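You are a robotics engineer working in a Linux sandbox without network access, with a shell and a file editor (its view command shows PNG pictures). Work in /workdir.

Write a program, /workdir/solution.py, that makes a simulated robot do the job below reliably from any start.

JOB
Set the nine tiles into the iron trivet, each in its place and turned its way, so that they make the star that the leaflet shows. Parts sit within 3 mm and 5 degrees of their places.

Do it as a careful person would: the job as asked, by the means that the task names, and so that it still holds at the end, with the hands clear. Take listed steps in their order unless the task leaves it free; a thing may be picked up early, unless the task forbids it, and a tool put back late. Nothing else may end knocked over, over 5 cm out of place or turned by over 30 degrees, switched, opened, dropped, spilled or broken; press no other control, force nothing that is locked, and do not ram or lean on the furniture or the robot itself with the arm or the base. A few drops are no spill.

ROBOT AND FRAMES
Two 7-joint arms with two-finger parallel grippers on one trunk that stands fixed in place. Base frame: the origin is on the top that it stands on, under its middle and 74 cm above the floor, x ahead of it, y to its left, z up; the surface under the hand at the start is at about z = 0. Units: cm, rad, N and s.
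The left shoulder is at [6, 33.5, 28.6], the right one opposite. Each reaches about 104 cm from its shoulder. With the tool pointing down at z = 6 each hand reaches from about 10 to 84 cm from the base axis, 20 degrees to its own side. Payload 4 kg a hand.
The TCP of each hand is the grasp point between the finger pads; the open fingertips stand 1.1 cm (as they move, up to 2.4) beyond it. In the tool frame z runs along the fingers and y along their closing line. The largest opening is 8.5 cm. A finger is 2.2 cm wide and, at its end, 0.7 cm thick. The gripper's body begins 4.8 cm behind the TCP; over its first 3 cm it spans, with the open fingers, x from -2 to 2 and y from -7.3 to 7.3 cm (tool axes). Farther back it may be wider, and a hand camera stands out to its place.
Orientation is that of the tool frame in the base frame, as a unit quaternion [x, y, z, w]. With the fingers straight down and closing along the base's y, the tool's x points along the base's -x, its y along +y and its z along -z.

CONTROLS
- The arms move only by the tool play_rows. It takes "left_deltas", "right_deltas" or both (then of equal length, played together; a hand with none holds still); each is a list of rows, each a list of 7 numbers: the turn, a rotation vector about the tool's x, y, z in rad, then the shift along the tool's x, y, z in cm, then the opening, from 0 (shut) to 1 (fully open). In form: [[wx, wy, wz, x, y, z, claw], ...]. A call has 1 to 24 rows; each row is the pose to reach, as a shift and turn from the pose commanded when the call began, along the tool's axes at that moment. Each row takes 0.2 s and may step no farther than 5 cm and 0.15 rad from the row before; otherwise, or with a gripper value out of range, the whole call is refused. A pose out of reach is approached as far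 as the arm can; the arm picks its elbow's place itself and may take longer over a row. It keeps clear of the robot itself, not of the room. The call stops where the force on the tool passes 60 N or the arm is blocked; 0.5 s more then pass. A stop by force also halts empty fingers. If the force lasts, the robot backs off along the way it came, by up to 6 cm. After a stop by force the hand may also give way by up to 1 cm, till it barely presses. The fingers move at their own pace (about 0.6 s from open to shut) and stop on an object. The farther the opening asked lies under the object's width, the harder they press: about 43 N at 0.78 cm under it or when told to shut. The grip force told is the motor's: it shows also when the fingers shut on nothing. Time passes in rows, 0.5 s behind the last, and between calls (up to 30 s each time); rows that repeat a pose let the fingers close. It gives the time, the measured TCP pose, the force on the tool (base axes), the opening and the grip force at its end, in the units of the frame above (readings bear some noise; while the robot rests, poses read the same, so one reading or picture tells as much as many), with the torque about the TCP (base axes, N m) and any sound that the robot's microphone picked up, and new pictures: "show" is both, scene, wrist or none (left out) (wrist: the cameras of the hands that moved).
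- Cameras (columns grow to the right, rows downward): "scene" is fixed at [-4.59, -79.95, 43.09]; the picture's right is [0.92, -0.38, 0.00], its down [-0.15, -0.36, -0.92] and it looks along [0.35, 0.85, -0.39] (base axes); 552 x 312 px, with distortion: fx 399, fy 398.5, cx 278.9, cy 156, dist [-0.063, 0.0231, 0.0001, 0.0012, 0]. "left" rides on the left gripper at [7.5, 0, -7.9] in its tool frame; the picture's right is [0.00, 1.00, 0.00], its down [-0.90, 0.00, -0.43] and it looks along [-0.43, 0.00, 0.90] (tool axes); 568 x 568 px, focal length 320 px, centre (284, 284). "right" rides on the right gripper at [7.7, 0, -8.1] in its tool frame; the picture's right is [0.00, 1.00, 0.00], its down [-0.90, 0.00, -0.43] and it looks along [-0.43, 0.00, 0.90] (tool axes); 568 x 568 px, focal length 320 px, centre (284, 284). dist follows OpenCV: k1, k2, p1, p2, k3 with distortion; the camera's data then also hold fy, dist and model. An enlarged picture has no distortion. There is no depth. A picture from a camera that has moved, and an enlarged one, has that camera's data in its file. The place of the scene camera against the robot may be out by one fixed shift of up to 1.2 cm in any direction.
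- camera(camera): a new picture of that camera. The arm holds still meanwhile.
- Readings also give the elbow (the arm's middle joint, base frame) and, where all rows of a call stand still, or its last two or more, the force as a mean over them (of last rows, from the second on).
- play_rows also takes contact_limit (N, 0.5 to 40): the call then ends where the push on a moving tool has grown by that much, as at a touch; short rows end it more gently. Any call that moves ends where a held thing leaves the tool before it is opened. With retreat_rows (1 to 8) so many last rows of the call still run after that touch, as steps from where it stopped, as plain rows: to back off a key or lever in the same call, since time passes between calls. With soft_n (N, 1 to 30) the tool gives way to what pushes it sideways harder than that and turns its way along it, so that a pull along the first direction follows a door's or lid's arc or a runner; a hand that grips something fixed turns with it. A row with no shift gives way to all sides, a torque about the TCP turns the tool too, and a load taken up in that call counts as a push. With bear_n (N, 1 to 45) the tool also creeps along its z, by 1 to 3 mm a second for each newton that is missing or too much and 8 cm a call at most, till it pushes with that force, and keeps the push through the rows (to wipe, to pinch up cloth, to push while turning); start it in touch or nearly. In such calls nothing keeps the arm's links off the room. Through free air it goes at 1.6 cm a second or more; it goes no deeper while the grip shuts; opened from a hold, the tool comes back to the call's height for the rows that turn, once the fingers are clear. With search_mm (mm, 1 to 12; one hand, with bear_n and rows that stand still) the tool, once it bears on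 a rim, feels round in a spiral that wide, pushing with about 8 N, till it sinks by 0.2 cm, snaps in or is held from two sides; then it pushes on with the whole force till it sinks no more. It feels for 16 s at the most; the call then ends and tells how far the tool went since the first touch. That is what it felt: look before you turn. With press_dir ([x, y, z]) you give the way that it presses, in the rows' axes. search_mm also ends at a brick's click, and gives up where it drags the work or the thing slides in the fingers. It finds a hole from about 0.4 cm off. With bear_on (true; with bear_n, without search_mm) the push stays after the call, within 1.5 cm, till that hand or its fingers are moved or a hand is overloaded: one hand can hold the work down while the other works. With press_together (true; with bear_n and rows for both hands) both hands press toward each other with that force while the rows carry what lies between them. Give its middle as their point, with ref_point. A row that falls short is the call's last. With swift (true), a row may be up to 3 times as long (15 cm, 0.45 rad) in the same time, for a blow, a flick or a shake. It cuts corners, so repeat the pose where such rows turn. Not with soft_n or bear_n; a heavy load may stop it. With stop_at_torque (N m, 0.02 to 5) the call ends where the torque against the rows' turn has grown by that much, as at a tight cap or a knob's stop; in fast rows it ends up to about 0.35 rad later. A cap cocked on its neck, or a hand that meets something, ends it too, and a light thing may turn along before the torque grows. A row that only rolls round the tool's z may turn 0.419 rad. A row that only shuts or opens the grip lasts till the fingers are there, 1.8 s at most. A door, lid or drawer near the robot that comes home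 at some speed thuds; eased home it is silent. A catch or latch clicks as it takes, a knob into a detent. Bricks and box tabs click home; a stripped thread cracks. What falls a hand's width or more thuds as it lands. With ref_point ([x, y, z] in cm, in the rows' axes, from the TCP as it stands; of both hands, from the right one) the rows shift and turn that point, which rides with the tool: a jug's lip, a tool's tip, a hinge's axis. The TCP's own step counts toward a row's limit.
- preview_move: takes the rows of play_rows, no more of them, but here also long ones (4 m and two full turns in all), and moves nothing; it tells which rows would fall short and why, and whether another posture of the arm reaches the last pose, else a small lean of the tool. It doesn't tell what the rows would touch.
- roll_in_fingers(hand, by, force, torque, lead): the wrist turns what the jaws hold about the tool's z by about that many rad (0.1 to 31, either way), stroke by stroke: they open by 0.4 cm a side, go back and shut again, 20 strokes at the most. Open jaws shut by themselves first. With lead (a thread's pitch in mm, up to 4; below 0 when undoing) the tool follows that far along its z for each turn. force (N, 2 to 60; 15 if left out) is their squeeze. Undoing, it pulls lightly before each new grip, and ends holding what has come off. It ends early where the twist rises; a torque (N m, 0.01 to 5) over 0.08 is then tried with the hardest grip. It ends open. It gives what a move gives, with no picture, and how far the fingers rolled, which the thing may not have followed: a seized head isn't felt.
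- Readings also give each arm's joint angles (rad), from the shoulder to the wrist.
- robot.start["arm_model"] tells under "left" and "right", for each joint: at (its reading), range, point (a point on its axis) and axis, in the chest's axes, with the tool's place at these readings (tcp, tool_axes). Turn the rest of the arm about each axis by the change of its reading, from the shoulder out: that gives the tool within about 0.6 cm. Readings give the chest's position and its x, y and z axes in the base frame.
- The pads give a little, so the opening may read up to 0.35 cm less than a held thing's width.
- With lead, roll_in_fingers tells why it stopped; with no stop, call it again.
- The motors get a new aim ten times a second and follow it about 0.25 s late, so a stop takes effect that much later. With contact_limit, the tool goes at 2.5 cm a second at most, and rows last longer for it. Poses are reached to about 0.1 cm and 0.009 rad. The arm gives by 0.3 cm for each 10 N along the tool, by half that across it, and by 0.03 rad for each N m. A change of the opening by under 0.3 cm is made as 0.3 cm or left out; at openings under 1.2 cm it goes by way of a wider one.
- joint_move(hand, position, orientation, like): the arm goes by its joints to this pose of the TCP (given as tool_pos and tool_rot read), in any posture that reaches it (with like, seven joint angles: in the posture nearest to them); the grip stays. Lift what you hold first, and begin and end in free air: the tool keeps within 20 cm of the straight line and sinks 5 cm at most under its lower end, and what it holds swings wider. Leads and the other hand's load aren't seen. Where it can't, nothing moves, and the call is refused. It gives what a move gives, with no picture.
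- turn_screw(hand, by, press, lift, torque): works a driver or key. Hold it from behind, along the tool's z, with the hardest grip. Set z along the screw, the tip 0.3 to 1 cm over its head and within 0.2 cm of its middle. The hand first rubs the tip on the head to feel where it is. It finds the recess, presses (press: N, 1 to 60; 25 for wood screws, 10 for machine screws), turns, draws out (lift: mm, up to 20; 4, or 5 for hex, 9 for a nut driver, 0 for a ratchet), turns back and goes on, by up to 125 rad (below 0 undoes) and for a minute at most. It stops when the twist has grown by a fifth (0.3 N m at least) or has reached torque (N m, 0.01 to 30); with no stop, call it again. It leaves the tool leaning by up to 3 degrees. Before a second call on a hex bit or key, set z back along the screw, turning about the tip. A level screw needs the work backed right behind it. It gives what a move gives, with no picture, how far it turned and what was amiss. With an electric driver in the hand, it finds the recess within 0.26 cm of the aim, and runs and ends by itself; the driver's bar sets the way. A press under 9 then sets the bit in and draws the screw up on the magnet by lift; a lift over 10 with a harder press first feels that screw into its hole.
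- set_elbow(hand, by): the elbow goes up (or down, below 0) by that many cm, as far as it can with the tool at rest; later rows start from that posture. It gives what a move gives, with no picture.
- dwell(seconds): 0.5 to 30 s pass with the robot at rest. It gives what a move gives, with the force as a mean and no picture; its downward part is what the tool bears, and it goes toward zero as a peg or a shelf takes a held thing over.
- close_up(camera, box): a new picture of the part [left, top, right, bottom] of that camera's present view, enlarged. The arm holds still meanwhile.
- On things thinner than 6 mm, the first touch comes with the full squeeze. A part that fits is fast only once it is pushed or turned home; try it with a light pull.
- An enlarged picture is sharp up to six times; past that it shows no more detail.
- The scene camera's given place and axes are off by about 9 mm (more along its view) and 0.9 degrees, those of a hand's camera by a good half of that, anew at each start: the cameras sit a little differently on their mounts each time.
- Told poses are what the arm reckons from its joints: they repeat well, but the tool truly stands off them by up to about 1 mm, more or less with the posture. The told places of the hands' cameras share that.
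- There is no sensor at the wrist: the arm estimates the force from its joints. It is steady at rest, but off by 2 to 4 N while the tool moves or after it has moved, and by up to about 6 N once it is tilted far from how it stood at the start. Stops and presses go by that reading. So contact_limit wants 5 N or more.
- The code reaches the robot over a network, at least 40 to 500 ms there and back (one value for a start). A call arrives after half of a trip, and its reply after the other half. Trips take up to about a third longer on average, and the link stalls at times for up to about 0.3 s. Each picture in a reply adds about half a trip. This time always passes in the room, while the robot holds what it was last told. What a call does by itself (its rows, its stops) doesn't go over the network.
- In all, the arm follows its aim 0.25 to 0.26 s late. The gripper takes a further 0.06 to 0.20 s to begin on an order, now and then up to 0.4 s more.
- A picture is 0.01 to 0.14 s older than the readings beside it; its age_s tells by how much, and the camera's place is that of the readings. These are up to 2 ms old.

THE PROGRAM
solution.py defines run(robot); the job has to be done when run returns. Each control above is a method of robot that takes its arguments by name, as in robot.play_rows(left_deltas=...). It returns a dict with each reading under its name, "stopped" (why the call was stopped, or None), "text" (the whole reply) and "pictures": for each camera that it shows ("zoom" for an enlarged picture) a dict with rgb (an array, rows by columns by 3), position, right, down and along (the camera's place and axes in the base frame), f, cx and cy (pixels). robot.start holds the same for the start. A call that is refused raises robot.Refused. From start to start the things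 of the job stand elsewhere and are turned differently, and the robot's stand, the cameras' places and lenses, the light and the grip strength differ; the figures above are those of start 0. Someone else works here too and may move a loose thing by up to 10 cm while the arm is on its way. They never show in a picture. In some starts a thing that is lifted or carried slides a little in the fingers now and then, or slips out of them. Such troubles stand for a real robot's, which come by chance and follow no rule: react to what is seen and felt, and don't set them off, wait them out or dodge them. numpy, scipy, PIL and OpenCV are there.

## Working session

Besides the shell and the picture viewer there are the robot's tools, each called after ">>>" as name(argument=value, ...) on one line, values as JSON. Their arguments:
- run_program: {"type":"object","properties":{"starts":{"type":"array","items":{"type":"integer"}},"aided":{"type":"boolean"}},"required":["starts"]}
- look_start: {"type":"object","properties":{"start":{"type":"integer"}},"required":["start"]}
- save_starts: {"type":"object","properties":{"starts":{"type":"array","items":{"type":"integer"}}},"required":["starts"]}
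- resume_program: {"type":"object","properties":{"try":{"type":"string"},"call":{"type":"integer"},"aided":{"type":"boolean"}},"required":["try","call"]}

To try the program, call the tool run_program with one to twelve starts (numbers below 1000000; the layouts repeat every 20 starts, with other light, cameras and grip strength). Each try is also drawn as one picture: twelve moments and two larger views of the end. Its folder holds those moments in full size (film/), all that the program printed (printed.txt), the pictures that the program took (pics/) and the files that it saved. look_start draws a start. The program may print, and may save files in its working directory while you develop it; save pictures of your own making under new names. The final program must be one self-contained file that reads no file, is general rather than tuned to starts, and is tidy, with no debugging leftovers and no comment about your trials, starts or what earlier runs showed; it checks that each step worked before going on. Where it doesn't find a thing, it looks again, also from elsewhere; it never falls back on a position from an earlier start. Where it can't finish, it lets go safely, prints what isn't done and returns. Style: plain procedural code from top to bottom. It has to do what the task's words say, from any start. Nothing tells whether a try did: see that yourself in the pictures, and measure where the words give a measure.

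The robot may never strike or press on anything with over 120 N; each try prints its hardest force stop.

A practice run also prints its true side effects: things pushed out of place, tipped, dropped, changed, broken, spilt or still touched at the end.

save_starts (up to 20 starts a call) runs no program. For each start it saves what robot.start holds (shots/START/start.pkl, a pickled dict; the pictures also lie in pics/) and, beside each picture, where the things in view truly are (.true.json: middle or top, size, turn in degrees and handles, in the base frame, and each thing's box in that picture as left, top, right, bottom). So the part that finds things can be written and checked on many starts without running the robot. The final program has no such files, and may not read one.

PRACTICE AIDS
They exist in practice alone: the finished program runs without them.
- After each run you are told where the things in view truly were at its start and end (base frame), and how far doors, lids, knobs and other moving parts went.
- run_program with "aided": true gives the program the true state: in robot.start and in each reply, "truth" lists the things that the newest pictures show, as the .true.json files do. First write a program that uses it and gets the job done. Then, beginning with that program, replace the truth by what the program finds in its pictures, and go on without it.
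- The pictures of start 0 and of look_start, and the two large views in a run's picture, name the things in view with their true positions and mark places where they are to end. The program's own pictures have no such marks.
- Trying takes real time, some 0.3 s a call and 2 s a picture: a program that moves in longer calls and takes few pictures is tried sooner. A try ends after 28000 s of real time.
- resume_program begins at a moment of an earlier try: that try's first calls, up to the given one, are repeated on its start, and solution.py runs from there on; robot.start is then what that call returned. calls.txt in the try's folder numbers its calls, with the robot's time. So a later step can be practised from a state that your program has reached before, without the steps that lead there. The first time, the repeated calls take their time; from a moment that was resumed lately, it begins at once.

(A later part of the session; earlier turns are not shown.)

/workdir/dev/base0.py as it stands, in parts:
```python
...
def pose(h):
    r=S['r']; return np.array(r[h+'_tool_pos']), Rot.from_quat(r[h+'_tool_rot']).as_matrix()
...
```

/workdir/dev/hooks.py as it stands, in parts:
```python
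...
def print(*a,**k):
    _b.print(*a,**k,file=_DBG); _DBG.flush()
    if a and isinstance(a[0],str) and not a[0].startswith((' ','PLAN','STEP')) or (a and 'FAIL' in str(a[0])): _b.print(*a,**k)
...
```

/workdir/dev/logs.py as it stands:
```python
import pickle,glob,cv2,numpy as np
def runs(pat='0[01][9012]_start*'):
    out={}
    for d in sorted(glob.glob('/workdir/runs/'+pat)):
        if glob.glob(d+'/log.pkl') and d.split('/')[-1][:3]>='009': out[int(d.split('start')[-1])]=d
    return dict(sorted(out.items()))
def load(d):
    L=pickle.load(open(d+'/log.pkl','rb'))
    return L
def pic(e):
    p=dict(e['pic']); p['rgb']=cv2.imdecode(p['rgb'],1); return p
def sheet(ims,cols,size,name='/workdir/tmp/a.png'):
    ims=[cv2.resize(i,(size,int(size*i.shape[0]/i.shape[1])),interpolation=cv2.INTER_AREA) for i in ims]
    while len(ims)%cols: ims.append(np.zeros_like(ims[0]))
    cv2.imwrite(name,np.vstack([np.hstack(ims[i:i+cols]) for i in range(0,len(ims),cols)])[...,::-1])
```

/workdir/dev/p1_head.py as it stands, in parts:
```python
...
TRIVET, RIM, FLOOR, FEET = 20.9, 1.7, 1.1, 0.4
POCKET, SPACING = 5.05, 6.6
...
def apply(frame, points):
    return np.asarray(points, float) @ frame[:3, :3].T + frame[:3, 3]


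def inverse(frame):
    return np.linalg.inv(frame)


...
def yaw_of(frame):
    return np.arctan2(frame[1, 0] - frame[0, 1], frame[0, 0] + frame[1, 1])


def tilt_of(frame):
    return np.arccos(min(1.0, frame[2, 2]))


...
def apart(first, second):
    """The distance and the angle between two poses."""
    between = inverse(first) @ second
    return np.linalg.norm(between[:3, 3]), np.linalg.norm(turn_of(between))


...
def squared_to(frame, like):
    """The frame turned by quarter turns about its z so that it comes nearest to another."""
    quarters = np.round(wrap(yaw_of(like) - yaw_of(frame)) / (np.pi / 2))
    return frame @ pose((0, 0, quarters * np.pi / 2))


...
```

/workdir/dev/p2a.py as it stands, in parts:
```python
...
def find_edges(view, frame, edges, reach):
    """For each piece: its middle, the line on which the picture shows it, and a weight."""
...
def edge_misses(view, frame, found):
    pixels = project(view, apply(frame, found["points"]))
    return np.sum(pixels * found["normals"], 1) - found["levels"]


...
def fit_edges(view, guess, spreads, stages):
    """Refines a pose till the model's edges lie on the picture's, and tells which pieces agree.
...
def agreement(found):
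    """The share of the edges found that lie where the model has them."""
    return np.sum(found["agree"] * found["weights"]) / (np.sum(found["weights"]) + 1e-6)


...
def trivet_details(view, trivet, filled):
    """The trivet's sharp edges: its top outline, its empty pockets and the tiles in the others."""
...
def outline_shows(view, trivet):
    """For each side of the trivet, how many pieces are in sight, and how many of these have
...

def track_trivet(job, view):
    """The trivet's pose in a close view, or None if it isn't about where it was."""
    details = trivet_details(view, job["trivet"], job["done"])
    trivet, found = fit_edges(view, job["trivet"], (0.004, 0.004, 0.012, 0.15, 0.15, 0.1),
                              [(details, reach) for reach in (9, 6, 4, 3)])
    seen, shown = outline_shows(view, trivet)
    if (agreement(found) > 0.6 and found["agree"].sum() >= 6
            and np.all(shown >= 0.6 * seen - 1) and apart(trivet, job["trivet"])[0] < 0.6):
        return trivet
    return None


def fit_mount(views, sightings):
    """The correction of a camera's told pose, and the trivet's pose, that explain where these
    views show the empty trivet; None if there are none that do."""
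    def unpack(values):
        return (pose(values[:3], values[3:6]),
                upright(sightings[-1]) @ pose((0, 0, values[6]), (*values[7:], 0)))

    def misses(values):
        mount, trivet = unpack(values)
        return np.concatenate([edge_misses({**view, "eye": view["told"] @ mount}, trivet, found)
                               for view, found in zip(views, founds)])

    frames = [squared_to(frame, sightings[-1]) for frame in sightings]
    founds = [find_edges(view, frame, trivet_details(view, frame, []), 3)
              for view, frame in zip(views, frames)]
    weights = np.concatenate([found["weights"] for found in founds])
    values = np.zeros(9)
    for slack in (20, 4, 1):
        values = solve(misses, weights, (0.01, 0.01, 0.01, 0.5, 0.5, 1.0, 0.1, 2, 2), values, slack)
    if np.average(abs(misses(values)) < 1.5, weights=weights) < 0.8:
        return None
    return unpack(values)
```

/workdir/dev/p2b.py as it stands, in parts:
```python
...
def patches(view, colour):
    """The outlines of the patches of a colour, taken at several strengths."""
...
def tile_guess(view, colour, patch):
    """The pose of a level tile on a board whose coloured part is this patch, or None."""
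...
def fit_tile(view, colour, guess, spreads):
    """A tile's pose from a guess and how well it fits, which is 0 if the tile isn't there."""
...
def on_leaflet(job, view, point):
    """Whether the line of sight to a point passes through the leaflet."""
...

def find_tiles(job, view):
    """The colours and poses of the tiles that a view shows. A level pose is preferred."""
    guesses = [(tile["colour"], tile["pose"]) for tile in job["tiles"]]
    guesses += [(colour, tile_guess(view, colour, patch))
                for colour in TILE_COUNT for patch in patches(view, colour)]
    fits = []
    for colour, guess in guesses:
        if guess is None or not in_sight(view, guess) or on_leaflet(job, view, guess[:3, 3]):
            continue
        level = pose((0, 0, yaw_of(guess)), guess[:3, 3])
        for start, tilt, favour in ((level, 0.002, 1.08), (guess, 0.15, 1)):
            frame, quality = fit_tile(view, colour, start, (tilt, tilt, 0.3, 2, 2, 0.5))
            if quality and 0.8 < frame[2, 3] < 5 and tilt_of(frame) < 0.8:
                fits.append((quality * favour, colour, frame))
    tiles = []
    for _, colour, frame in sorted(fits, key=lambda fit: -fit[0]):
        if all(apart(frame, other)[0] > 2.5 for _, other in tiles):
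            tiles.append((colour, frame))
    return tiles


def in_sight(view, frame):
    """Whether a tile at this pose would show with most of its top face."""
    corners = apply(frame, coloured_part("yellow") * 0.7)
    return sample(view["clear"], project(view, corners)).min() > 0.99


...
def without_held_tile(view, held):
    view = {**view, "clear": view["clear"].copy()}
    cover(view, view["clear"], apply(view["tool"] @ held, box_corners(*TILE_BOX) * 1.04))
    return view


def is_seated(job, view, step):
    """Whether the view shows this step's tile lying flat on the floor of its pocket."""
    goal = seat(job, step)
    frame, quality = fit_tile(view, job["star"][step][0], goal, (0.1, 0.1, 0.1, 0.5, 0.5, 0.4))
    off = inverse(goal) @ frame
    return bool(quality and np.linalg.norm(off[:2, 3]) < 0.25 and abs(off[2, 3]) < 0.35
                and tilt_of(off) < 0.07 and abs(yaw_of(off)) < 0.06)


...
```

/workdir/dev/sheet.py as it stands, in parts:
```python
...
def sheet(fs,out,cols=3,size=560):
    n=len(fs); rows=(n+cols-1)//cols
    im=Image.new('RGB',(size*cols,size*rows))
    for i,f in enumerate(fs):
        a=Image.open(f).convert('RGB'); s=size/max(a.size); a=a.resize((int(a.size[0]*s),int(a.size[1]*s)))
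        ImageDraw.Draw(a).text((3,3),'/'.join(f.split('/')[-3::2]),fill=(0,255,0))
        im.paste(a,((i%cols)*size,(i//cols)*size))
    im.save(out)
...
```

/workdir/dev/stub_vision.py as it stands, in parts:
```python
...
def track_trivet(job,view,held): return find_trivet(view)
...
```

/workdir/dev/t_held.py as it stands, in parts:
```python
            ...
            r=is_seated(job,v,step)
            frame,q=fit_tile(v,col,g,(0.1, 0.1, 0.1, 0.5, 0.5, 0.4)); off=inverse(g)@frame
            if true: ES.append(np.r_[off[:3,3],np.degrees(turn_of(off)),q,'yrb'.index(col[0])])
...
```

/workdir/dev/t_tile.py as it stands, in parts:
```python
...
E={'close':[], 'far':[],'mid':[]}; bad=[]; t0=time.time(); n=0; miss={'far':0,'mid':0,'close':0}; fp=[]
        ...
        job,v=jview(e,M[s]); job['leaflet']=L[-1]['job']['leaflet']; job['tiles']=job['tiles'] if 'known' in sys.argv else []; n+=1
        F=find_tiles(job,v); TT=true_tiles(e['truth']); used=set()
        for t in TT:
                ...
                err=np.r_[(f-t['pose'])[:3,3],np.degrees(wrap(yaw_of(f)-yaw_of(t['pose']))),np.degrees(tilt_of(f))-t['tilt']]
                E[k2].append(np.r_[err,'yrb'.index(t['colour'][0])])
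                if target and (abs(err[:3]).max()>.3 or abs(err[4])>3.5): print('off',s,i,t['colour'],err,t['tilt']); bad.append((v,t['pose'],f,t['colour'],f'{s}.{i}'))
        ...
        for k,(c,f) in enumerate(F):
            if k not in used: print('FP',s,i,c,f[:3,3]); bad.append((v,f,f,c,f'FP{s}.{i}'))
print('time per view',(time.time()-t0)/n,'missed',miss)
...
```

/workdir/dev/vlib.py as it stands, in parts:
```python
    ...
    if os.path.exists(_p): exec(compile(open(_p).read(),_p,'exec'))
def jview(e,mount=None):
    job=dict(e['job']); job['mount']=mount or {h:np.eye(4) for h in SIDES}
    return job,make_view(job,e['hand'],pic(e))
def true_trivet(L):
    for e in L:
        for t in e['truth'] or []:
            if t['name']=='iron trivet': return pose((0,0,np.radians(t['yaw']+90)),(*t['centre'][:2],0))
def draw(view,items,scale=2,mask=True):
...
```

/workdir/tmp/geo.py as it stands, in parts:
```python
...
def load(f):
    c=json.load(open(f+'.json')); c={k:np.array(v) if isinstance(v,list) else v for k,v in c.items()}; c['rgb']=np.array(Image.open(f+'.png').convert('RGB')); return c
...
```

View /workdir/tmp/a.png

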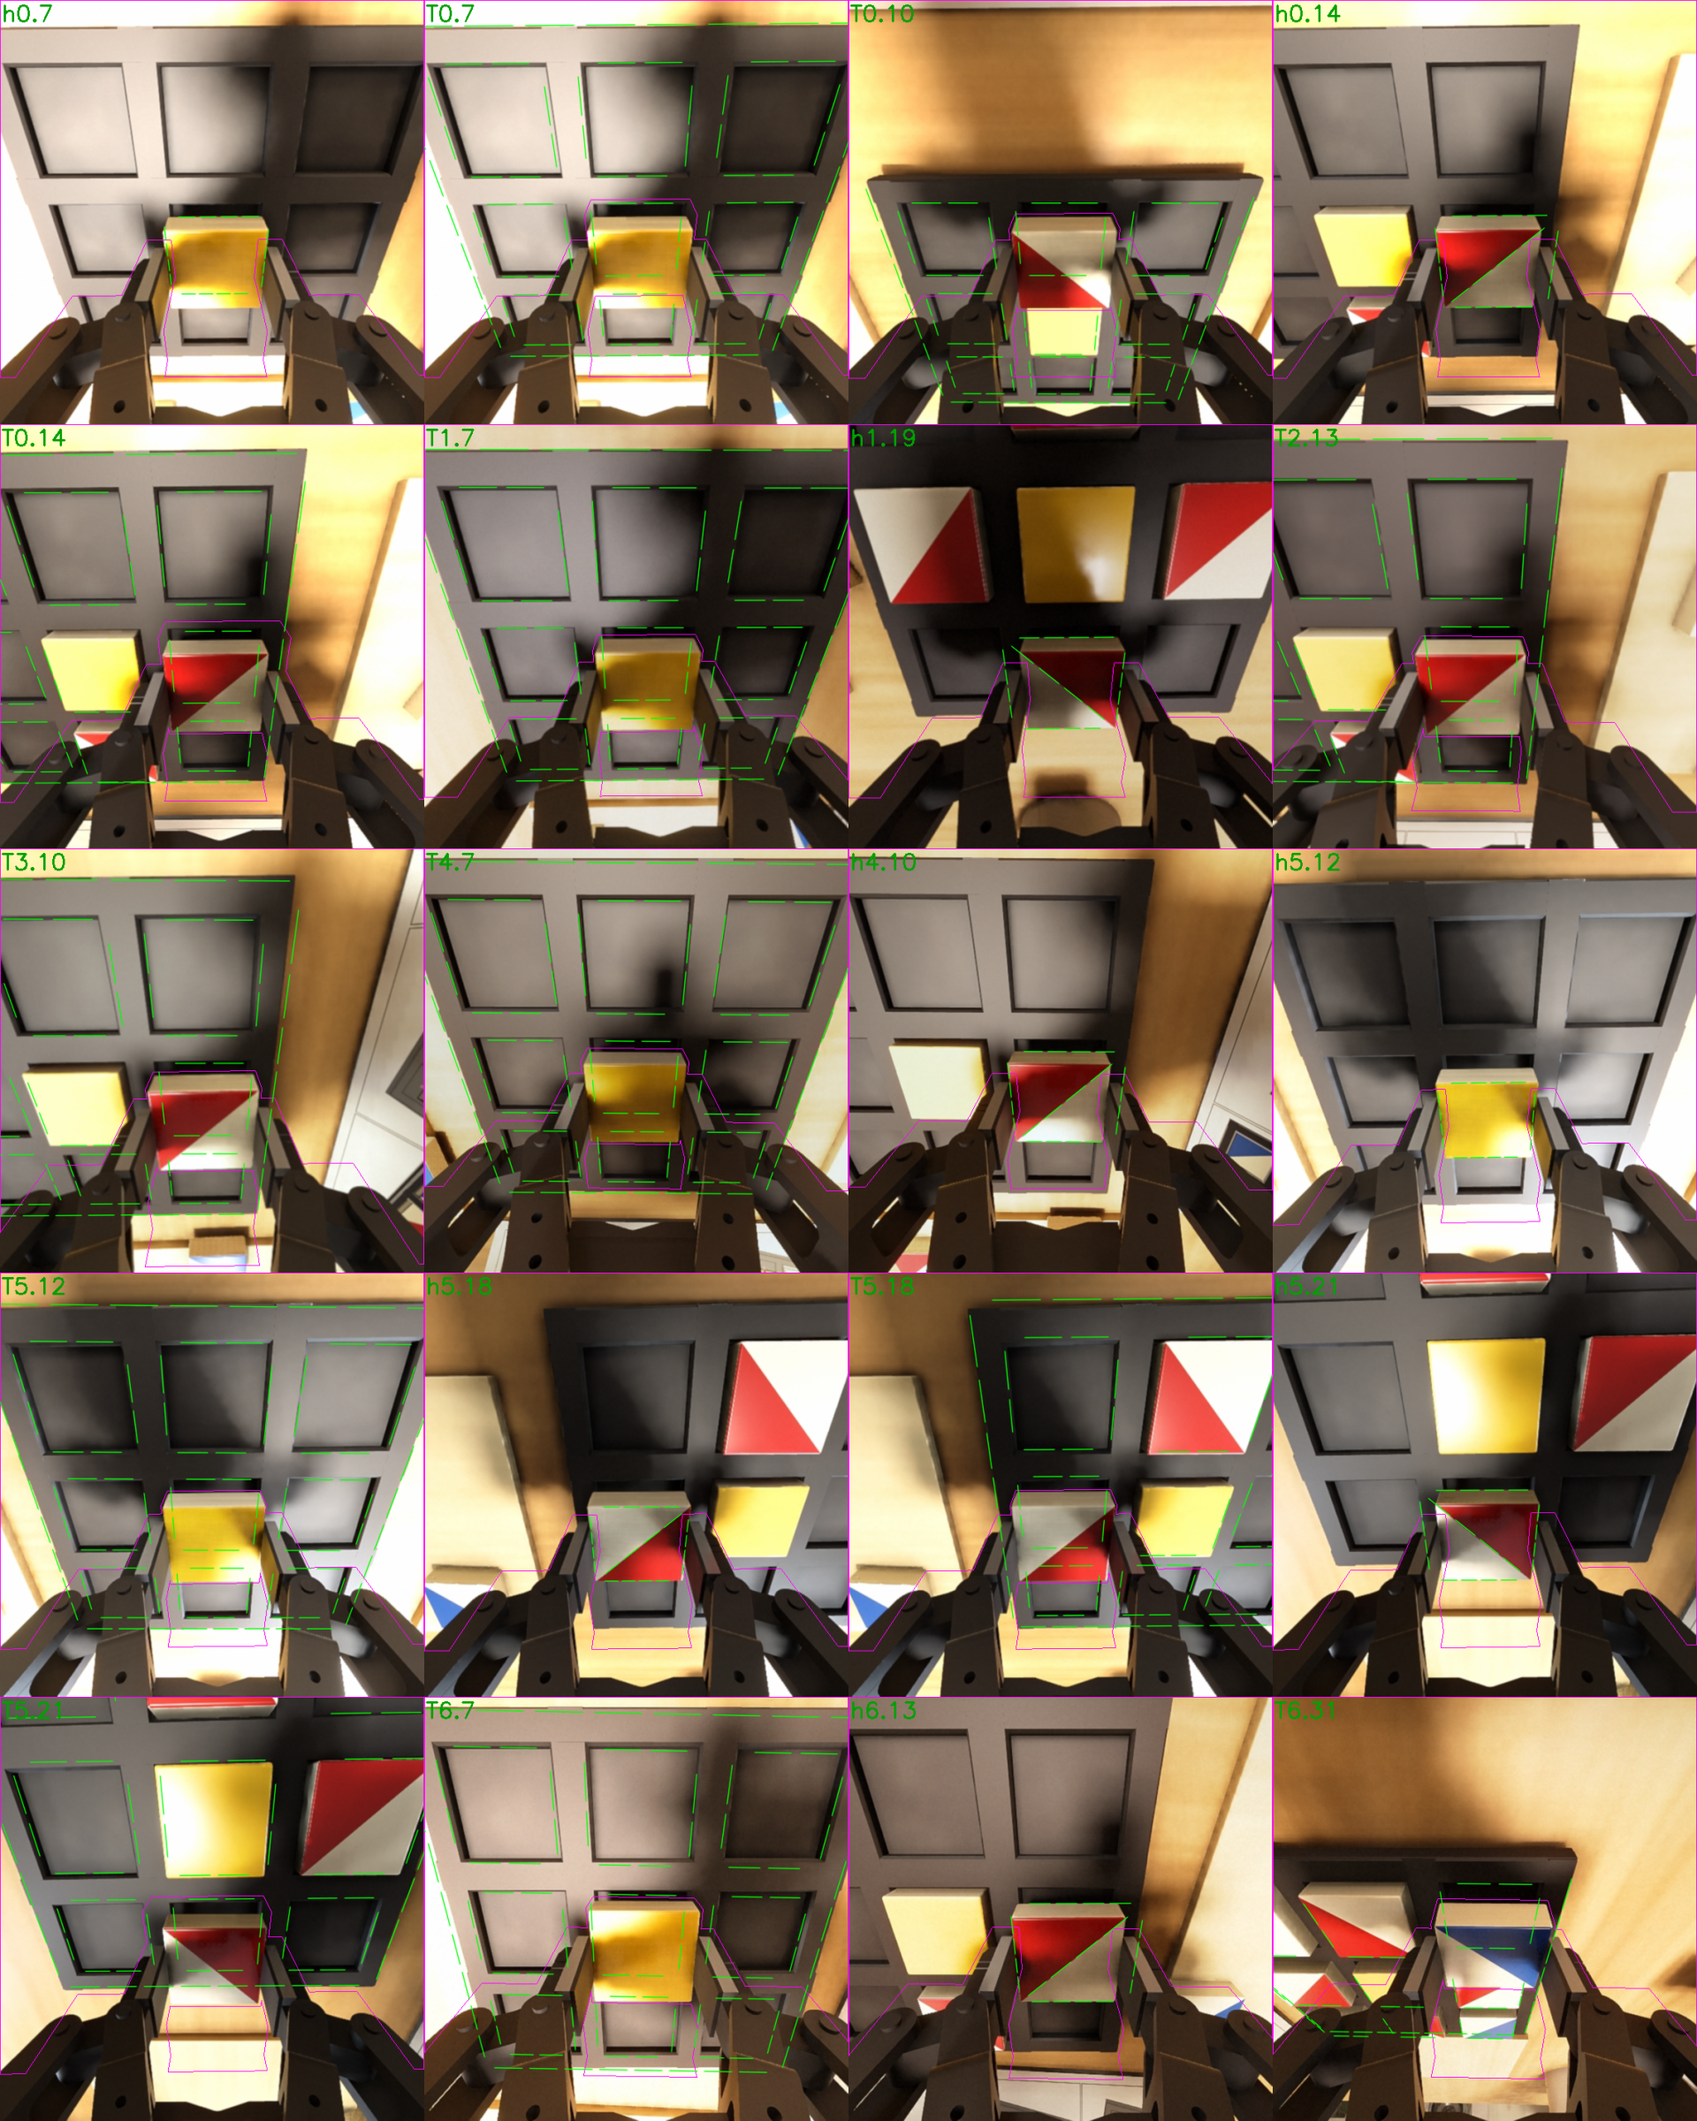

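```bash
cd /workdir/dev; cat > t_track.py <<'EOF'
from vlib import *
M=pickle.load(open('../tmp/mounts.pkl','rb'))
np.random.seed(0)
for s,d in runs().items():
    L=load(d); T=true_trivet(L)
    for i,e in enumerate(L):
        if e['tag'][0]=='line_up':
            job,v=jview(e,M[s]); plan=e['plan']; held=inverse(plan['grip'])
            job['trivet']=squared_to(T,job['trivet'])@pose((0,0,np.random.randn()*.006),(*np.random.randn(2)*.07,0))
            v=without_held_tile(v,held)
            if track_trivet(job,v) is None:
                details = trivet_details(v, job["trivet"], job["done"])
                trivet, found = fit_edges(v, job["trivet"], (0.004, 0.004, 0.012, 0.15, 0.15, 0.1),[(details, reach) for reach in (9, 6, 4, 3)])
                print(s,i,'%.2f'%agreement(found),found['agree'].sum(),found['seen'].sum(),outline_shows(v,trivet),(trivet-squared_to(T,trivet))[:3,3])
EOF
python t_track.py
```

```text
0 7 0.50 27 59 (array([6, 4, 2, 3]), array([3, 0, 0, 3])) [ 0.06 -0.01 -0.01]
0 14 0.53 19 38 (array([4, 5, 0, 4]), array([4, 5, 0, 3])) [-0.03 -0.02 -0.05]
1 7 0.52 27 54 (array([6, 4, 3, 3]), array([6, 4, 3, 3])) [ 0.05 -0.02 -0.01]
2 7 0.60 30 54 (array([4, 0, 2, 3]), array([4, 0, 2, 3])) [-0.07 -0.06 -0.07]
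2 13 0.55 19 36 (array([4, 0, 0, 3]), array([4, 0, 0, 3])) [-0.06 -0.08  0.  ]
3 7 0.59 32 57 (array([4, 6, 3, 3]), array([4, 5, 3, 3])) [-0.11 -0.01 -0.05]
3 10 0.59 19 37 (array([4, 0, 4, 4]), array([4, 0, 3, 4])) [-0.06 -0.02  0.03]
3 16 0.58 23 40 (array([0, 2, 3, 3]), array([0, 2, 3, 3])) [-0.04  0.02  0.01]
4 7 0.51 26 53 (array([4, 0, 4, 0]), array([4, 0, 4, 0])) [ 0.07 -0.05 -0.07]
5 12 0.66 33 57 (array([4, 2, 3, 6]), array([4, 0, 0, 6])) [-0.09 -0.09 -0.01]
5 15 0.59 21 40 (array([4, 0, 4, 4]), array([4, 0, 4, 4])) [-0.03 -0.15 -0.03]
5 21 0.54 26 47 (array([0, 3, 0, 3]), array([0, 3, 0, 3])) [-0.04  0.02  0.02]
6 7 0.50 25 53 (array([0, 3, 4, 3]), array([0, 0, 2, 3])) [ 0.01  0.06 -0.01]
6 10 0.60 22 37 (array([2, 0, 3, 0]), array([2, 0, 3, 0])) [-0.08  0.1   0.  ]
6 31 1.00 20 24 (array([4, 3, 5, 1]), array([1, 3, 5, 0])) [ 0.01 -0.05  0.05]
7 7 0.60 31 57 (array([6, 3, 3, 3]), array([6, 3, 3, 3])) [0.08 0.   0.01]
8 7 0.48 23 54 (array([3, 3, 0, 3]), array([3, 3, 0, 3])) [-0.08 -0.06 -0.04]
8 13 0.56 16 34 (array([4, 3, 0, 0]), array([4, 3, 0, 0])) [-0.09 -0.11  0.02]
8 16 0.73 24 37 (array([4, 3, 8, 4]), array([1, 3, 8, 4])) [-0.08 -0.    0.03]
9 7 0.47 24 54 (array([0, 4, 0, 4]), array([0, 1, 0, 4])) [-0.   -0.01 -0.02]
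10 10 0.58 34 58 (array([3, 4, 6, 3]), array([3, 4, 6, 3])) [ 0.04 -0.12 -0.06]
10 19 0.53 24 46 (array([0, 3, 0, 4]), array([0, 3, 0, 4])) [ 0.12 -0.09  0.01]
11 7 0.53 31 59 (array([6, 4, 2, 4]), array([6, 4, 2, 4])) [ 0.   -0.    0.04]
12 7 0.52 28 54 (array([2, 4, 0, 4]), array([2, 3, 0, 4])) [-0.05  0.02  0.06]
12 18 0.53 18 37 (array([0, 5, 4, 0]), array([0, 5, 4, 0])) [-0.05 -0.   -0.06]
12 19 0.54 22 44 (array([0, 5, 4, 1]), array([0, 5, 4, 0])) [-0.04  0.   -0.04]
12 20 0.58 21 37 (array([0, 4, 4, 0]), array([0, 4, 4, 0])) [-0.03 -0.03 -0.05]
12 22 0.59 21 40 (array([0, 5, 4, 0]), array([0, 5, 4, 0])) [-0.03 -0.01 -0.08]
12 23 0.54 22 44 (array([0, 5, 4, 4]), array([0, 5, 4, 3])) [-0.04  0.03 -0.04]
12 48 0.96 26 31 (array([6, 4, 3, 4]), array([6, 4, 0, 1])) [ 0.03 -0.01 -0.02]
14 7 0.47 25 54 (array([6, 4, 3, 3]), array([6, 4, 3, 3])) [ 0.09 -0.09  0.02]
14 10 0.55 23 45 (array([5, 0, 4, 4]), array([5, 0, 3, 4])) [ 0.04 -0.12 -0.  ]
15 11 0.45 23 56 (array([3, 3, 4, 6]), array([3, 3, 4, 6])) [ 0.02 -0.09 -0.  ]
15 36 1.00 19 26 (array([2, 5, 2, 4]), array([1, 5, 2, 1])) [-0.07 -0.01 -0.02]
17 7 0.58 31 54 (array([5, 7, 4, 0]), array([5, 7, 4, 0])) [-0.04 -0.04 -0.04]
19 7 0.56 23 46 (array([0, 2, 3, 3]), array([0, 2, 1, 3])) [0.04 0.04 0.09]
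```

```bash
cd /workdir/dev; python - <<'EOF'
import re
s=open('p2a.py').read()
old=s[s.index('def track_trivet'):s.index('def fit_mount')]
new='''def track_trivet(job, view):
    """The trivet's pose in a close view, or None if it isn't about where it was."""
    details = trivet_details(view, job["trivet"], job["done"])
    trivet, found = fit_edges(view, job["trivet"], (0.004, 0.004, 0.012, 0.15, 0.15, 0.1),
                              [(details, reach) for reach in (9, 6, 4, 3)])
    found = find_edges(view, trivet, details, 6)
    found["agree"] = (abs(edge_misses(view, trivet, found)) < 3.5) & (found["weights"] > 0.2)
    lengthwise = abs(details[:, 1, 0] - details[:, 0, 0]) > 0.1
    for way in (lengthwise, ~lengthwise):
        if np.sum(found["agree"][way]) < max(3, 0.5 * np.sum(found["seen"][way])):
            return None
    return trivet if apart(trivet, job["trivet"])[0] < 0.6 else None


'''
s=s.replace(old,new); open('p2a.py','w').write(s)
EOF
cat > t_track.py <<'EOF'
from vlib import *
M=pickle.load(open('../tmp/mounts.pkl','rb'))
np.random.seed(0); R={}
for s,d in runs().items():
    L=load(d); T=true_trivet(L)
    for i,e in enumerate(L):
        if e['tag'][0] in('line_up','put_in'):
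            job,v=jview(e,M[s]); plan=e['plan']; held=inverse(plan['grip']); T0=squared_to(T,job['trivet'])
            if e['tag'][0]=='line_up': v=without_held_tile(v,held)
            else: job['done']=job['done']+[e['step']]
            for off in (0.1,0.2,0.3,0.5,0.8,1.5,3,6):
                a=np.random.rand()*6.28
                job['trivet']=T0@pose((0,0,np.random.randn()*.006),(off*np.cos(a),off*np.sin(a),0))
                t=track_trivet(job,v); p=(*np.array(e['step'])*SPACING,RIM)
                R.setdefault((e['tag'][0],off),[]).append(np.nan if t is None else np.linalg.norm((apply(t,p)-apply(T0,p))[:2]))
                if off==.1 and t is None: print(s,i,e['tag'][0])
for k,x in sorted(R.items()):
    x=np.array(x); print(k,len(x),'none',np.isnan(x).sum(),'>.25',(x>.25).sum(),'median',np.nanmedian(x) if (x>0).any() else None)
EOF
python t_track.py
```

```text
2 31 line_up
12 39 put_in
13 33 line_up
('line_up', 0.1) 189 none 2 >.25 0 median 0.06555938383841614
('line_up', 0.2) 189 none 2 >.25 0 median 0.06520669029749664
('line_up', 0.3) 189 none 2 >.25 0 median 0.06455136194844263
('line_up', 0.5) 189 none 29 >.25 0 median 0.06813627090233562
('line_up', 0.8) 189 none 184 >.25 4 median 1.2054129901091437
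('line_up', 1.5) 189 none 177 >.25 12 median 1.3503689023520886
('line_up', 3) 189 none 189 >.25 0 median None
('line_up', 6) 189 none 188 >.25 1 median 6.471404041349742
('put_in', 0.1) 184 none 1 >.25 0 median 0.059793000735164956
('put_in', 0.2) 184 none 1 >.25 0 median 0.06101586456899472
('put_in', 0.3) 184 none 1 >.25 0 median 0.060843721614648155
('put_in', 0.5) 184 none 10 >.25 0 median 0.05831964416052156
('put_in', 0.8) 184 none 184 >.25 0 median None
('put_in', 1.5) 184 none 181 >.25 3 median 1.294085052960747
('put_in', 3) 184 none 184 >.25 0 median None
('put_in', 6) 184 none 183 >.25 1 median 6.468165316667275
```

```bash
cd /workdir/dev; cat > t_show.py <<'EOF'
from vlib import *
M=pickle.load(open('../tmp/mounts.pkl','rb')); ims=[]; R=runs()
for a in sys.argv[1:]:
    s,i=map(int,a.split('.')); L=load(R[s]); T=true_trivet(L); e=L[i]
    job,v=jview(e,M[s]); job['trivet']=squared_to(T,job['trivet'])
    if e['tag'][0]=='line_up': v=without_held_tile(v,inverse(e['plan']['grip']))
    else: job['done']=job['done']+[e['step']]
    details=trivet_details(v,job['trivet'],job['done']); found=find_edges(v,job['trivet'],details,6)
    ok=(abs(edge_misses(v,job['trivet'],found))<3.5)&(found['weights']>.2)
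    im=draw(v,[(job['trivet'],details[found['seen']],ok[found['seen']])],1); cv2.putText(im,a,(2,28),0,1,(0,160,0),2); ims.append(im)
sheet(ims,4,480)
EOF
python t_show.py 2.31 12.39 13.33 7.23 16.29 17.29 18.29 16.16
```

```text
(no output)
```

View /workdir/tmp/a.png

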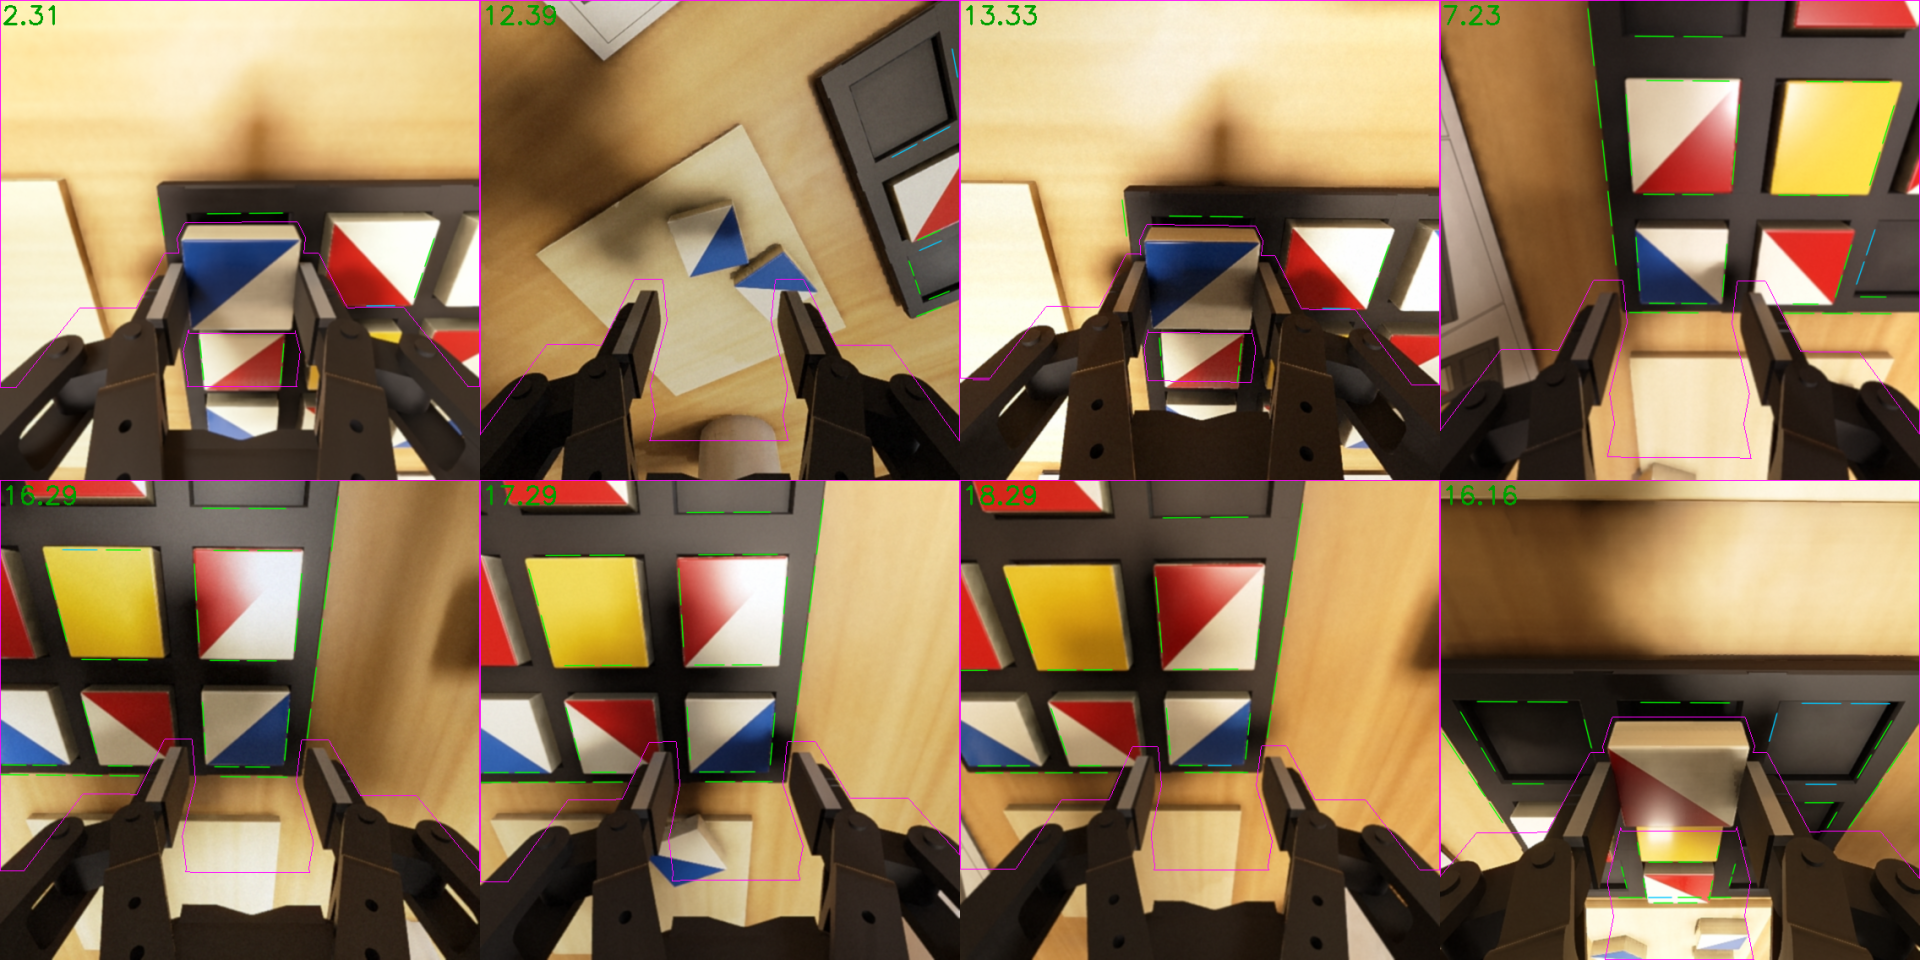

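```bash
cd /workdir/dev; python - <<'EOF'
s=open('p2a.py').read()
s=s.replace('''    for way in (lengthwise, ~lengthwise):
        if np.sum(found["agree"][way]) < max(3, 0.5 * np.sum(found["seen"][way])):
            return None
    return trivet if apart(trivet, job["trivet"])[0] < 0.6 else None
''','''    fits = all(found["agree"][way].sum() >= 0.5 * found["seen"][way].sum()
               for way in (lengthwise, ~lengthwise))
    near = apart(trivet, job["trivet"])[0] < 0.6
    return trivet if fits and near and found["agree"].sum() >= 5 else None
''')
open('p2a.py','w').write(s)
s=open('p2b.py').read()
old=s[s.index('def find_tiles'):s.index('def in_sight')]
new='''def measure_tile(view, colour, guess):
    """The pose of a lying tile near a guess and how well it fits. A level pose is preferred."""
    level = pose((0, 0, yaw_of(guess)), guess[:3, 3])
    flat, flat_fit = fit_tile(view, colour, level, (0.002, 0.002, 0.3, 2, 2, 0.5))
    tilted, tilted_fit = fit_tile(view, colour, guess, (0.15, 0.15, 0.3, 2, 2, 0.5))
    return (flat, 1.1 * flat_fit) if 1.1 * flat_fit >= tilted_fit else (tilted, tilted_fit)


def find_tiles(job, view):
    """The colours and poses of the tiles that a view shows."""
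    guesses = [(tile["colour"], tile["pose"]) for tile in job["tiles"]]
    guesses += [(colour, tile_guess(view, colour, patch))
                for colour in TILE_COUNT for patch in patches(view, colour)]
    fits = []
    for colour, guess in guesses:
        if guess is None or not in_sight(view, guess) or on_leaflet(job, view, guess[:3, 3]):
            continue
        frame, quality = measure_tile(view, colour, guess)
        if quality and 0.8 < frame[2, 3] < 5 and tilt_of(frame) < 0.8:
            fits.append((quality, colour, frame))
    tiles = []
    for quality, colour, frame in sorted(fits, key=lambda fit: -fit[0]):
        if all(apart(frame, other)[0] > 2.5 for _, other in tiles):
            tiles.append((colour, frame)); QUAL.append(quality)
    return tiles
QUAL=[]


'''
s=s.replace(old,new)
s=s.replace('''fit_tile(view, job["star"][step][0], goal, (0.1, 0.1, 0.1, 0.5, 0.5, 0.4))''','''measure_tile(view, job["star"][step][0], goal)''')
open('p2b.py','w').write(s)
s=open('vlib.py').read()
s=s.replace("def jview","if os.environ.get('X'): exec(os.environ['X'])\ndef jview",1); open('vlib.py','w').write(s)
s=open('t_held.py').read()
s=s.replace("fit_tile(v,col,g,(0.1, 0.1, 0.1, 0.5, 0.5, 0.4))","measure_tile(v,col,g)").replace("from vlib import *","from vlib import *\nnp.random.seed(0)"); open('t_held.py','w').write(s)
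s=open('t_tile.py').read()
s=s.replace("F=find_tiles(job,v);","QUAL.clear(); F=find_tiles(job,v);").replace("print('FP',s,i,c,f[:3,3])","print('FP',s,i,c,f[:3,3],QUAL[k])").replace("E[k2].append(","QQ.append(QUAL[m[0]]); E[k2].append(").replace("E={","QQ=[];E={").replace("ims=[]","print(np.percentile(QQ,[0,1,2,5,10,50]));ims=[]")
open('t_tile.py','w').write(s)
EOF
(python t_held.py > /tmp/a1; python t_tile.py known > /tmp/a2) & 
export X="TINTS['red']=(0.7,-1.4,0.7)"; python t_held.py > /tmp/b1;  python t_tile.py known > /tmp/b2; wait; tail -n 40 /tmp/a1 /tmp/b1 /tmp/a2 /tmp/b2
```

```text
==> /tmp/a1 <==
held off 0 7 yellow [0.61 0.07 0.29 0.33 2.65]
held off 0 14 red [ 1.33  0.36 -1.28 -0.1   0.58]
held off 1 19 red [ 1.3  -0.32 -1.22 -0.09  1.03]
held off 4 10 red [ 1.13  0.31 -1.16  0.5  -0.37]
held off 5 12 yellow [-0.32 -0.11  0.35 -0.42  1.81]
held off 5 18 red [-0.26 -0.05  0.27 -0.78  0.52]
held off 5 21 red [ 1.29 -0.43 -1.22  0.52 -0.24]
held off 6 13 red [ 1.13  0.37 -1.1  -0.33  1.15]
seat 7 23 blue True False [-0.25 -0.56  1.39] [ 0.    0.   -0.02] 0.863966581858969
held off 9 10 red [ 1.09  0.32 -1.22  0.51  0.53]
held off 9 20 red [ 1.17 -0.35 -1.26 -0.39  1.07]
held off 10 19 red [ 1.14 -0.19 -1.25 -0.37  0.34]
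held off 10 22 red [-0.36  0.01  0.22  0.41  0.28]
trivet off 10 25 [ 0.02  0.22  0.02 -0.26]
held off 10 28 blue [-0.35  0.02  0.18  0.16  0.37]
trivet off 10 28 [-0.21 -0.05  0.03 -0.25]
held off 10 29 blue [-0.25  0.    0.16  0.16  0.95]
held off 12 10 red [ 1.26  0.36 -1.16 -0.04  0.79]
held off 12 36 red [-0.34 -0.03  0.46  0.87  2.21]
held off 13 18 red [ 1.19  0.43 -1.19  0.25 -0.59]
held off 14 23 blue [-0.28 -0.04  0.15 -0.4   1.23]
held off 16 10 red [ 1.21  0.28 -1.03  0.63  0.01]
no held 16 16 red 1
seat 16 29 blue True False [-0.78 -0.4   1.86] [-0.01 -0.01 -0.12] 0.7970441056132419
held off 17 10 red [ 1.26 -0.28 -1.34 -0.19  0.84]
seat 17 29 blue True False [-0.59 -0.44  1.72] [-0.01 -0.02 -0.21] 0.7945513995626695
seat 18 29 blue True False [-0.81 -0.37  1.5 ] [-0.01 -0.02 -0.28] 0.797237143627095
held off 19 10 red [ 1.15  0.35 -1.    0.03  0.53]
189 184
held y 20 mean [-0.04  0.01  0.11  0.1   0.81] sd [0.17 0.05 0.08 0.23 0.66] max [0.61 0.12 0.35 0.52 2.65]
held r 87 mean [ 0.09  0.03 -0.09  0.03  0.59] sd [0.47 0.14 0.47 0.36 0.56] max [1.33 0.43 1.34 0.87 2.21]
held b 81 mean [-0.1   0.02  0.1  -0.    0.72] sd [0.07 0.06 0.05 0.31 0.48] max [0.35 0.16 0.24 0.81 2.16]
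seat y 20 mean [ 0.02 -0.01 -0.04  0.   -0.    0.14  1.07] sd [0.05 0.04 0.05 0.   0.   0.21 0.02] max [0.12 0.08 0.16 0.01 0.01 0.58 1.09]
seat r 80 mean [ 0.   -0.   -0.01  0.    0.    0.18  1.05] sd [0.06 0.06 0.04 0.   0.   0.29 0.03] max [0.17 0.18 0.13 0.02 0.01 0.79 1.09]
seat b 77 mean [-0.05 -0.04  0.02 -0.    0.    0.08  1.04] sd [0.16 0.11 0.38 0.01 0.01 0.31 0.06] max [0.81 0.56 1.86 0.02 0.02 1.02 1.09]
trivet 189 mean [ 0.01  0.01 -0.    0.09] sd [0.06 0.05 0.04 0.26] max [0.21 0.22 0.11 0.84]
rel 188 mean [-0.02  0.01  0.01 -0.07] sd [0.34 0.1  0.33 0.38] max [1.31 0.44 1.42 1.22]

==> /tmp/b1 <==
held off 0 7 yellow [0.61 0.07 0.29 0.33 2.65]
held off 5 12 yellow [-0.32 -0.11  0.35 -0.42  1.81]
held off 5 18 red [-0.27 -0.05  0.28 -0.8   0.56]
seat 7 23 blue True False [-0.25 -0.56  1.39] [ 0.    0.   -0.02] 0.863966581858969
held off 10 22 red [-0.34  0.02  0.2   0.43  0.39]
trivet off 10 25 [ 0.02  0.22  0.02 -0.26]
held off 10 28 blue [-0.35  0.02  0.18  0.16  0.37]
trivet off 10 28 [-0.21 -0.05  0.03 -0.25]
held off 10 29 blue [-0.25  0.    0.16  0.16  0.95]
held off 12 36 red [-0.35 -0.03  0.47  0.76  1.98]
held off 14 23 blue [-0.28 -0.04  0.15 -0.4   1.23]
seat 16 29 blue True False [-0.78 -0.4   1.86] [-0.01 -0.01 -0.12] 0.7970441056132419
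seat 17 29 blue True False [-0.59 -0.44  1.72] [-0.01 -0.02 -0.21] 0.7945513995626695
seat 18 29 blue True False [-0.81 -0.37  1.5 ] [-0.01 -0.02 -0.28] 0.797237143627095
189 184
held y 20 mean [-0.04  0.01  0.11  0.1   0.81] sd [0.17 0.05 0.08 0.23 0.66] max [0.61 0.12 0.35 0.52 2.65]
held r 88 mean [-0.1   0.01  0.09  0.02  0.55] sd [0.08 0.06 0.08 0.33 0.47] max [0.35 0.18 0.47 0.8  1.98]
held b 81 mean [-0.1   0.02  0.1  -0.    0.72] sd [0.07 0.06 0.05 0.31 0.48] max [0.35 0.16 0.24 0.81 2.16]
seat y 20 mean [ 0.02 -0.01 -0.04  0.   -0.    0.14  1.07] sd [0.05 0.04 0.05 0.   0.   0.21 0.02] max [0.12 0.08 0.16 0.01 0.01 0.58 1.09]
seat r 80 mean [ 0.   -0.   -0.02  0.    0.    0.17  1.05] sd [0.06 0.06 0.04 0.   0.   0.28 0.03] max [0.17 0.18 0.13 0.02 0.01 0.8  1.09]
seat b 77 mean [-0.05 -0.04  0.02 -0.    0.    0.08  1.04] sd [0.16 0.11 0.38 0.01 0.01 0.31 0.06] max [0.81 0.56 1.86 0.02 0.02 1.02 1.09]
trivet 189 mean [ 0.01  0.01 -0.    0.09] sd [0.06 0.05 0.04 0.26] max [0.21 0.22 0.1  0.84]
rel 189 mean [-0.1   0.01  0.1  -0.07] sd [0.08 0.05 0.07 0.37] max [0.62 0.2  0.49 1.23]

==> /tmp/a2 <==
off 4 6 yellow [ 0.04 -0.1  -0.11 -0.07  4.1 ] 0
off 11 6 yellow [ 0.06 -0.14 -0.1   0.61  5.72] 0
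FP 12 31 red [ 25.45 -64.93   2.38] 0.5905764422229793
FP 16 9 red [ 36.14 -28.48   2.77] 0.47583719483679066
time per view 0.11614792346954346 missed {'far': 20, 'mid': 8, 'close': 1}
close y 22 mean [-0.   -0.05 -0.07  0.07  0.61] sd [0.05 0.05 0.03 0.34 1.55] max [0.14 0.18 0.11 0.67 5.72]
close r 84 mean [-0.02 -0.03 -0.07  0.12  0.02] sd [0.06 0.06 0.06 0.35 0.18] max [0.17 0.25 0.21 1.05 1.02]
close b 77 mean [-0.01 -0.02 -0.07  0.03  0.09] sd [0.06 0.07 0.05 0.44 0.52] max [0.2  0.25 0.19 1.   2.89]
far y 14 mean [ 0.01 -0.05 -0.08  0.17  0.  ] sd [0.1  0.08 0.16 0.34 0.  ] max [0.15 0.19 0.34 1.   0.  ]
far r 80 mean [ 0.05  0.   -0.13 -0.02 -0.38] sd [0.1  0.08 0.13 0.39 1.66] max [ 0.38  0.21  0.43  1.29 14.  ]
far b 91 mean [ 0.06 -0.01 -0.1  -0.02 -0.35] sd [0.09 0.08 0.15 0.4  1.87] max [ 0.38  0.26  0.55  1.24 13.  ]
mid y 20 mean [ 0.07 -0.15 -0.12 -0.12  0.44] sd [0.11 0.1  0.14 0.29 1.73] max [0.4  0.31 0.39 0.63 7.92]
mid r 113 mean [ 0.01 -0.   -0.08 -0.05 -0.06] sd [0.1  0.18 0.11 0.44 0.67] max [0.34 0.49 0.51 1.51 3.23]
mid b 141 mean [ 0.03  0.01 -0.06  0.04 -0.03] sd [0.1  0.15 0.12 0.38 0.52] max [0.35 0.7  0.57 1.17 4.  ]
[0.58 0.65 0.7  0.81 0.88 1.02]

==> /tmp/b2 <==
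FP 2 3 red [22.   19.88  2.52] 0.8988558141511841
FP 2 12 red [34.28 25.79  2.29] 0.9689054884737507
FP 2 27 red [34.2  25.81  2.25] 0.9948330183054862
FP 3 1 red [ 35.92 -16.17   2.48] 1.0764300909501292
FP 3 24 red [21.91 18.99  2.24] 0.9164730591165358
FP 4 0 red [35.53 30.32  2.44] 1.0881055815153222
FP 4 1 red [ 34.51 -17.17   2.11] 1.0802735634494967
off 4 6 yellow [ 0.04 -0.1  -0.11 -0.07  4.1 ] 0
FP 5 30 red [ 42.44 -28.11   2.22] 0.944608109025215
FP 6 3 red [35.1  17.07  2.51] 0.785888705811257
FP 7 0 red [22.08 20.5   2.33] 1.0853527312776177
FP 7 0 red [78.49 29.73  2.27] 0.3847031892407589
FP 7 3 red [22.06 20.43  2.35] 1.0337657949577845
FP 8 1 red [26.93 12.34  2.31] 1.0607881413478963
FP 8 3 red [26.96 12.43  2.31] 1.0355942712672437
FP 8 5 red [26.93 12.36  2.33] 1.052977366174274
FP 9 3 red [22.94 17.44  2.38] 1.0856017980037034
FP 10 31 red [ 57.82 -46.33   2.3 ] 1.0280531285082173
off 11 6 yellow [ 0.06 -0.14 -0.1   0.61  5.72] 0
FP 12 12 red [25.12 18.98  2.22] 0.9704804765002836
FP 12 31 red [ 25.53 -64.95   2.3 ] 0.6778816739876448
FP 12 38 red [25.22 18.96  2.35] 1.0712283550333528
FP 13 11 red [ 36.82 -18.58   2.29] 1.032779182711872
FP 14 31 red [29.13 28.65  2.37] 0.9464536245351909
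FP 15 0 red [21.65 20.83  2.28] 1.08477922885785
FP 16 9 red [ 36.15 -28.43   2.84] 0.46957994672165204
FP 17 3 red [28.23 22.2   2.37] 1.068496477710228
FP 17 6 red [ 42.12 -17.78   2.28] 0.5743539000575282
FP 17 30 red [28.14 22.19  2.33] 1.0008386215751337
time per view 0.11602139100432396 missed {'far': 28, 'mid': 15, 'close': 7}
close y 22 mean [-0.   -0.05 -0.07  0.07  0.61] sd [0.05 0.05 0.03 0.34 1.55] max [0.14 0.18 0.11 0.67 5.72]
close r 84 mean [-0.02 -0.03 -0.08  0.1   0.01] sd [0.06 0.06 0.05 0.36 0.19] max [0.17 0.25 0.23 1.01 1.29]
close b 71 mean [-0.   -0.02 -0.07  0.02  0.08] sd [0.06 0.06 0.04 0.42 0.46] max [0.2  0.18 0.19 0.91 2.89]
far y 14 mean [ 0.01 -0.05 -0.08  0.17  0.  ] sd [0.1  0.08 0.16 0.34 0.  ] max [0.15 0.19 0.34 1.   0.  ]
far r 80 mean [ 0.05  0.   -0.14 -0.02 -0.37] sd [0.1  0.09 0.13 0.37 1.67] max [ 0.38  0.23  0.49  1.16 14.  ]
far b 83 mean [ 0.06 -0.02 -0.09 -0.02 -0.38] sd [0.09 0.09 0.15 0.41 1.96] max [ 0.38  0.26  0.55  1.24 13.  ]
mid y 20 mean [ 0.07 -0.15 -0.12 -0.12  0.44] sd [0.11 0.1  0.14 0.29 1.73] max [0.4  0.31 0.39 0.63 7.92]
mid r 113 mean [ 0.02  0.   -0.09 -0.04 -0.1 ] sd [0.1  0.18 0.1  0.42 0.62] max [0.34 0.48 0.53 1.42 3.24]
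mid b 131 mean [ 0.04  0.01 -0.05  0.04 -0.04] sd [0.1  0.15 0.12 0.38 0.54] max [0.35 0.7  0.57 1.17 4.  ]
[0.58 0.65 0.7  0.81 0.88 1.03]
```

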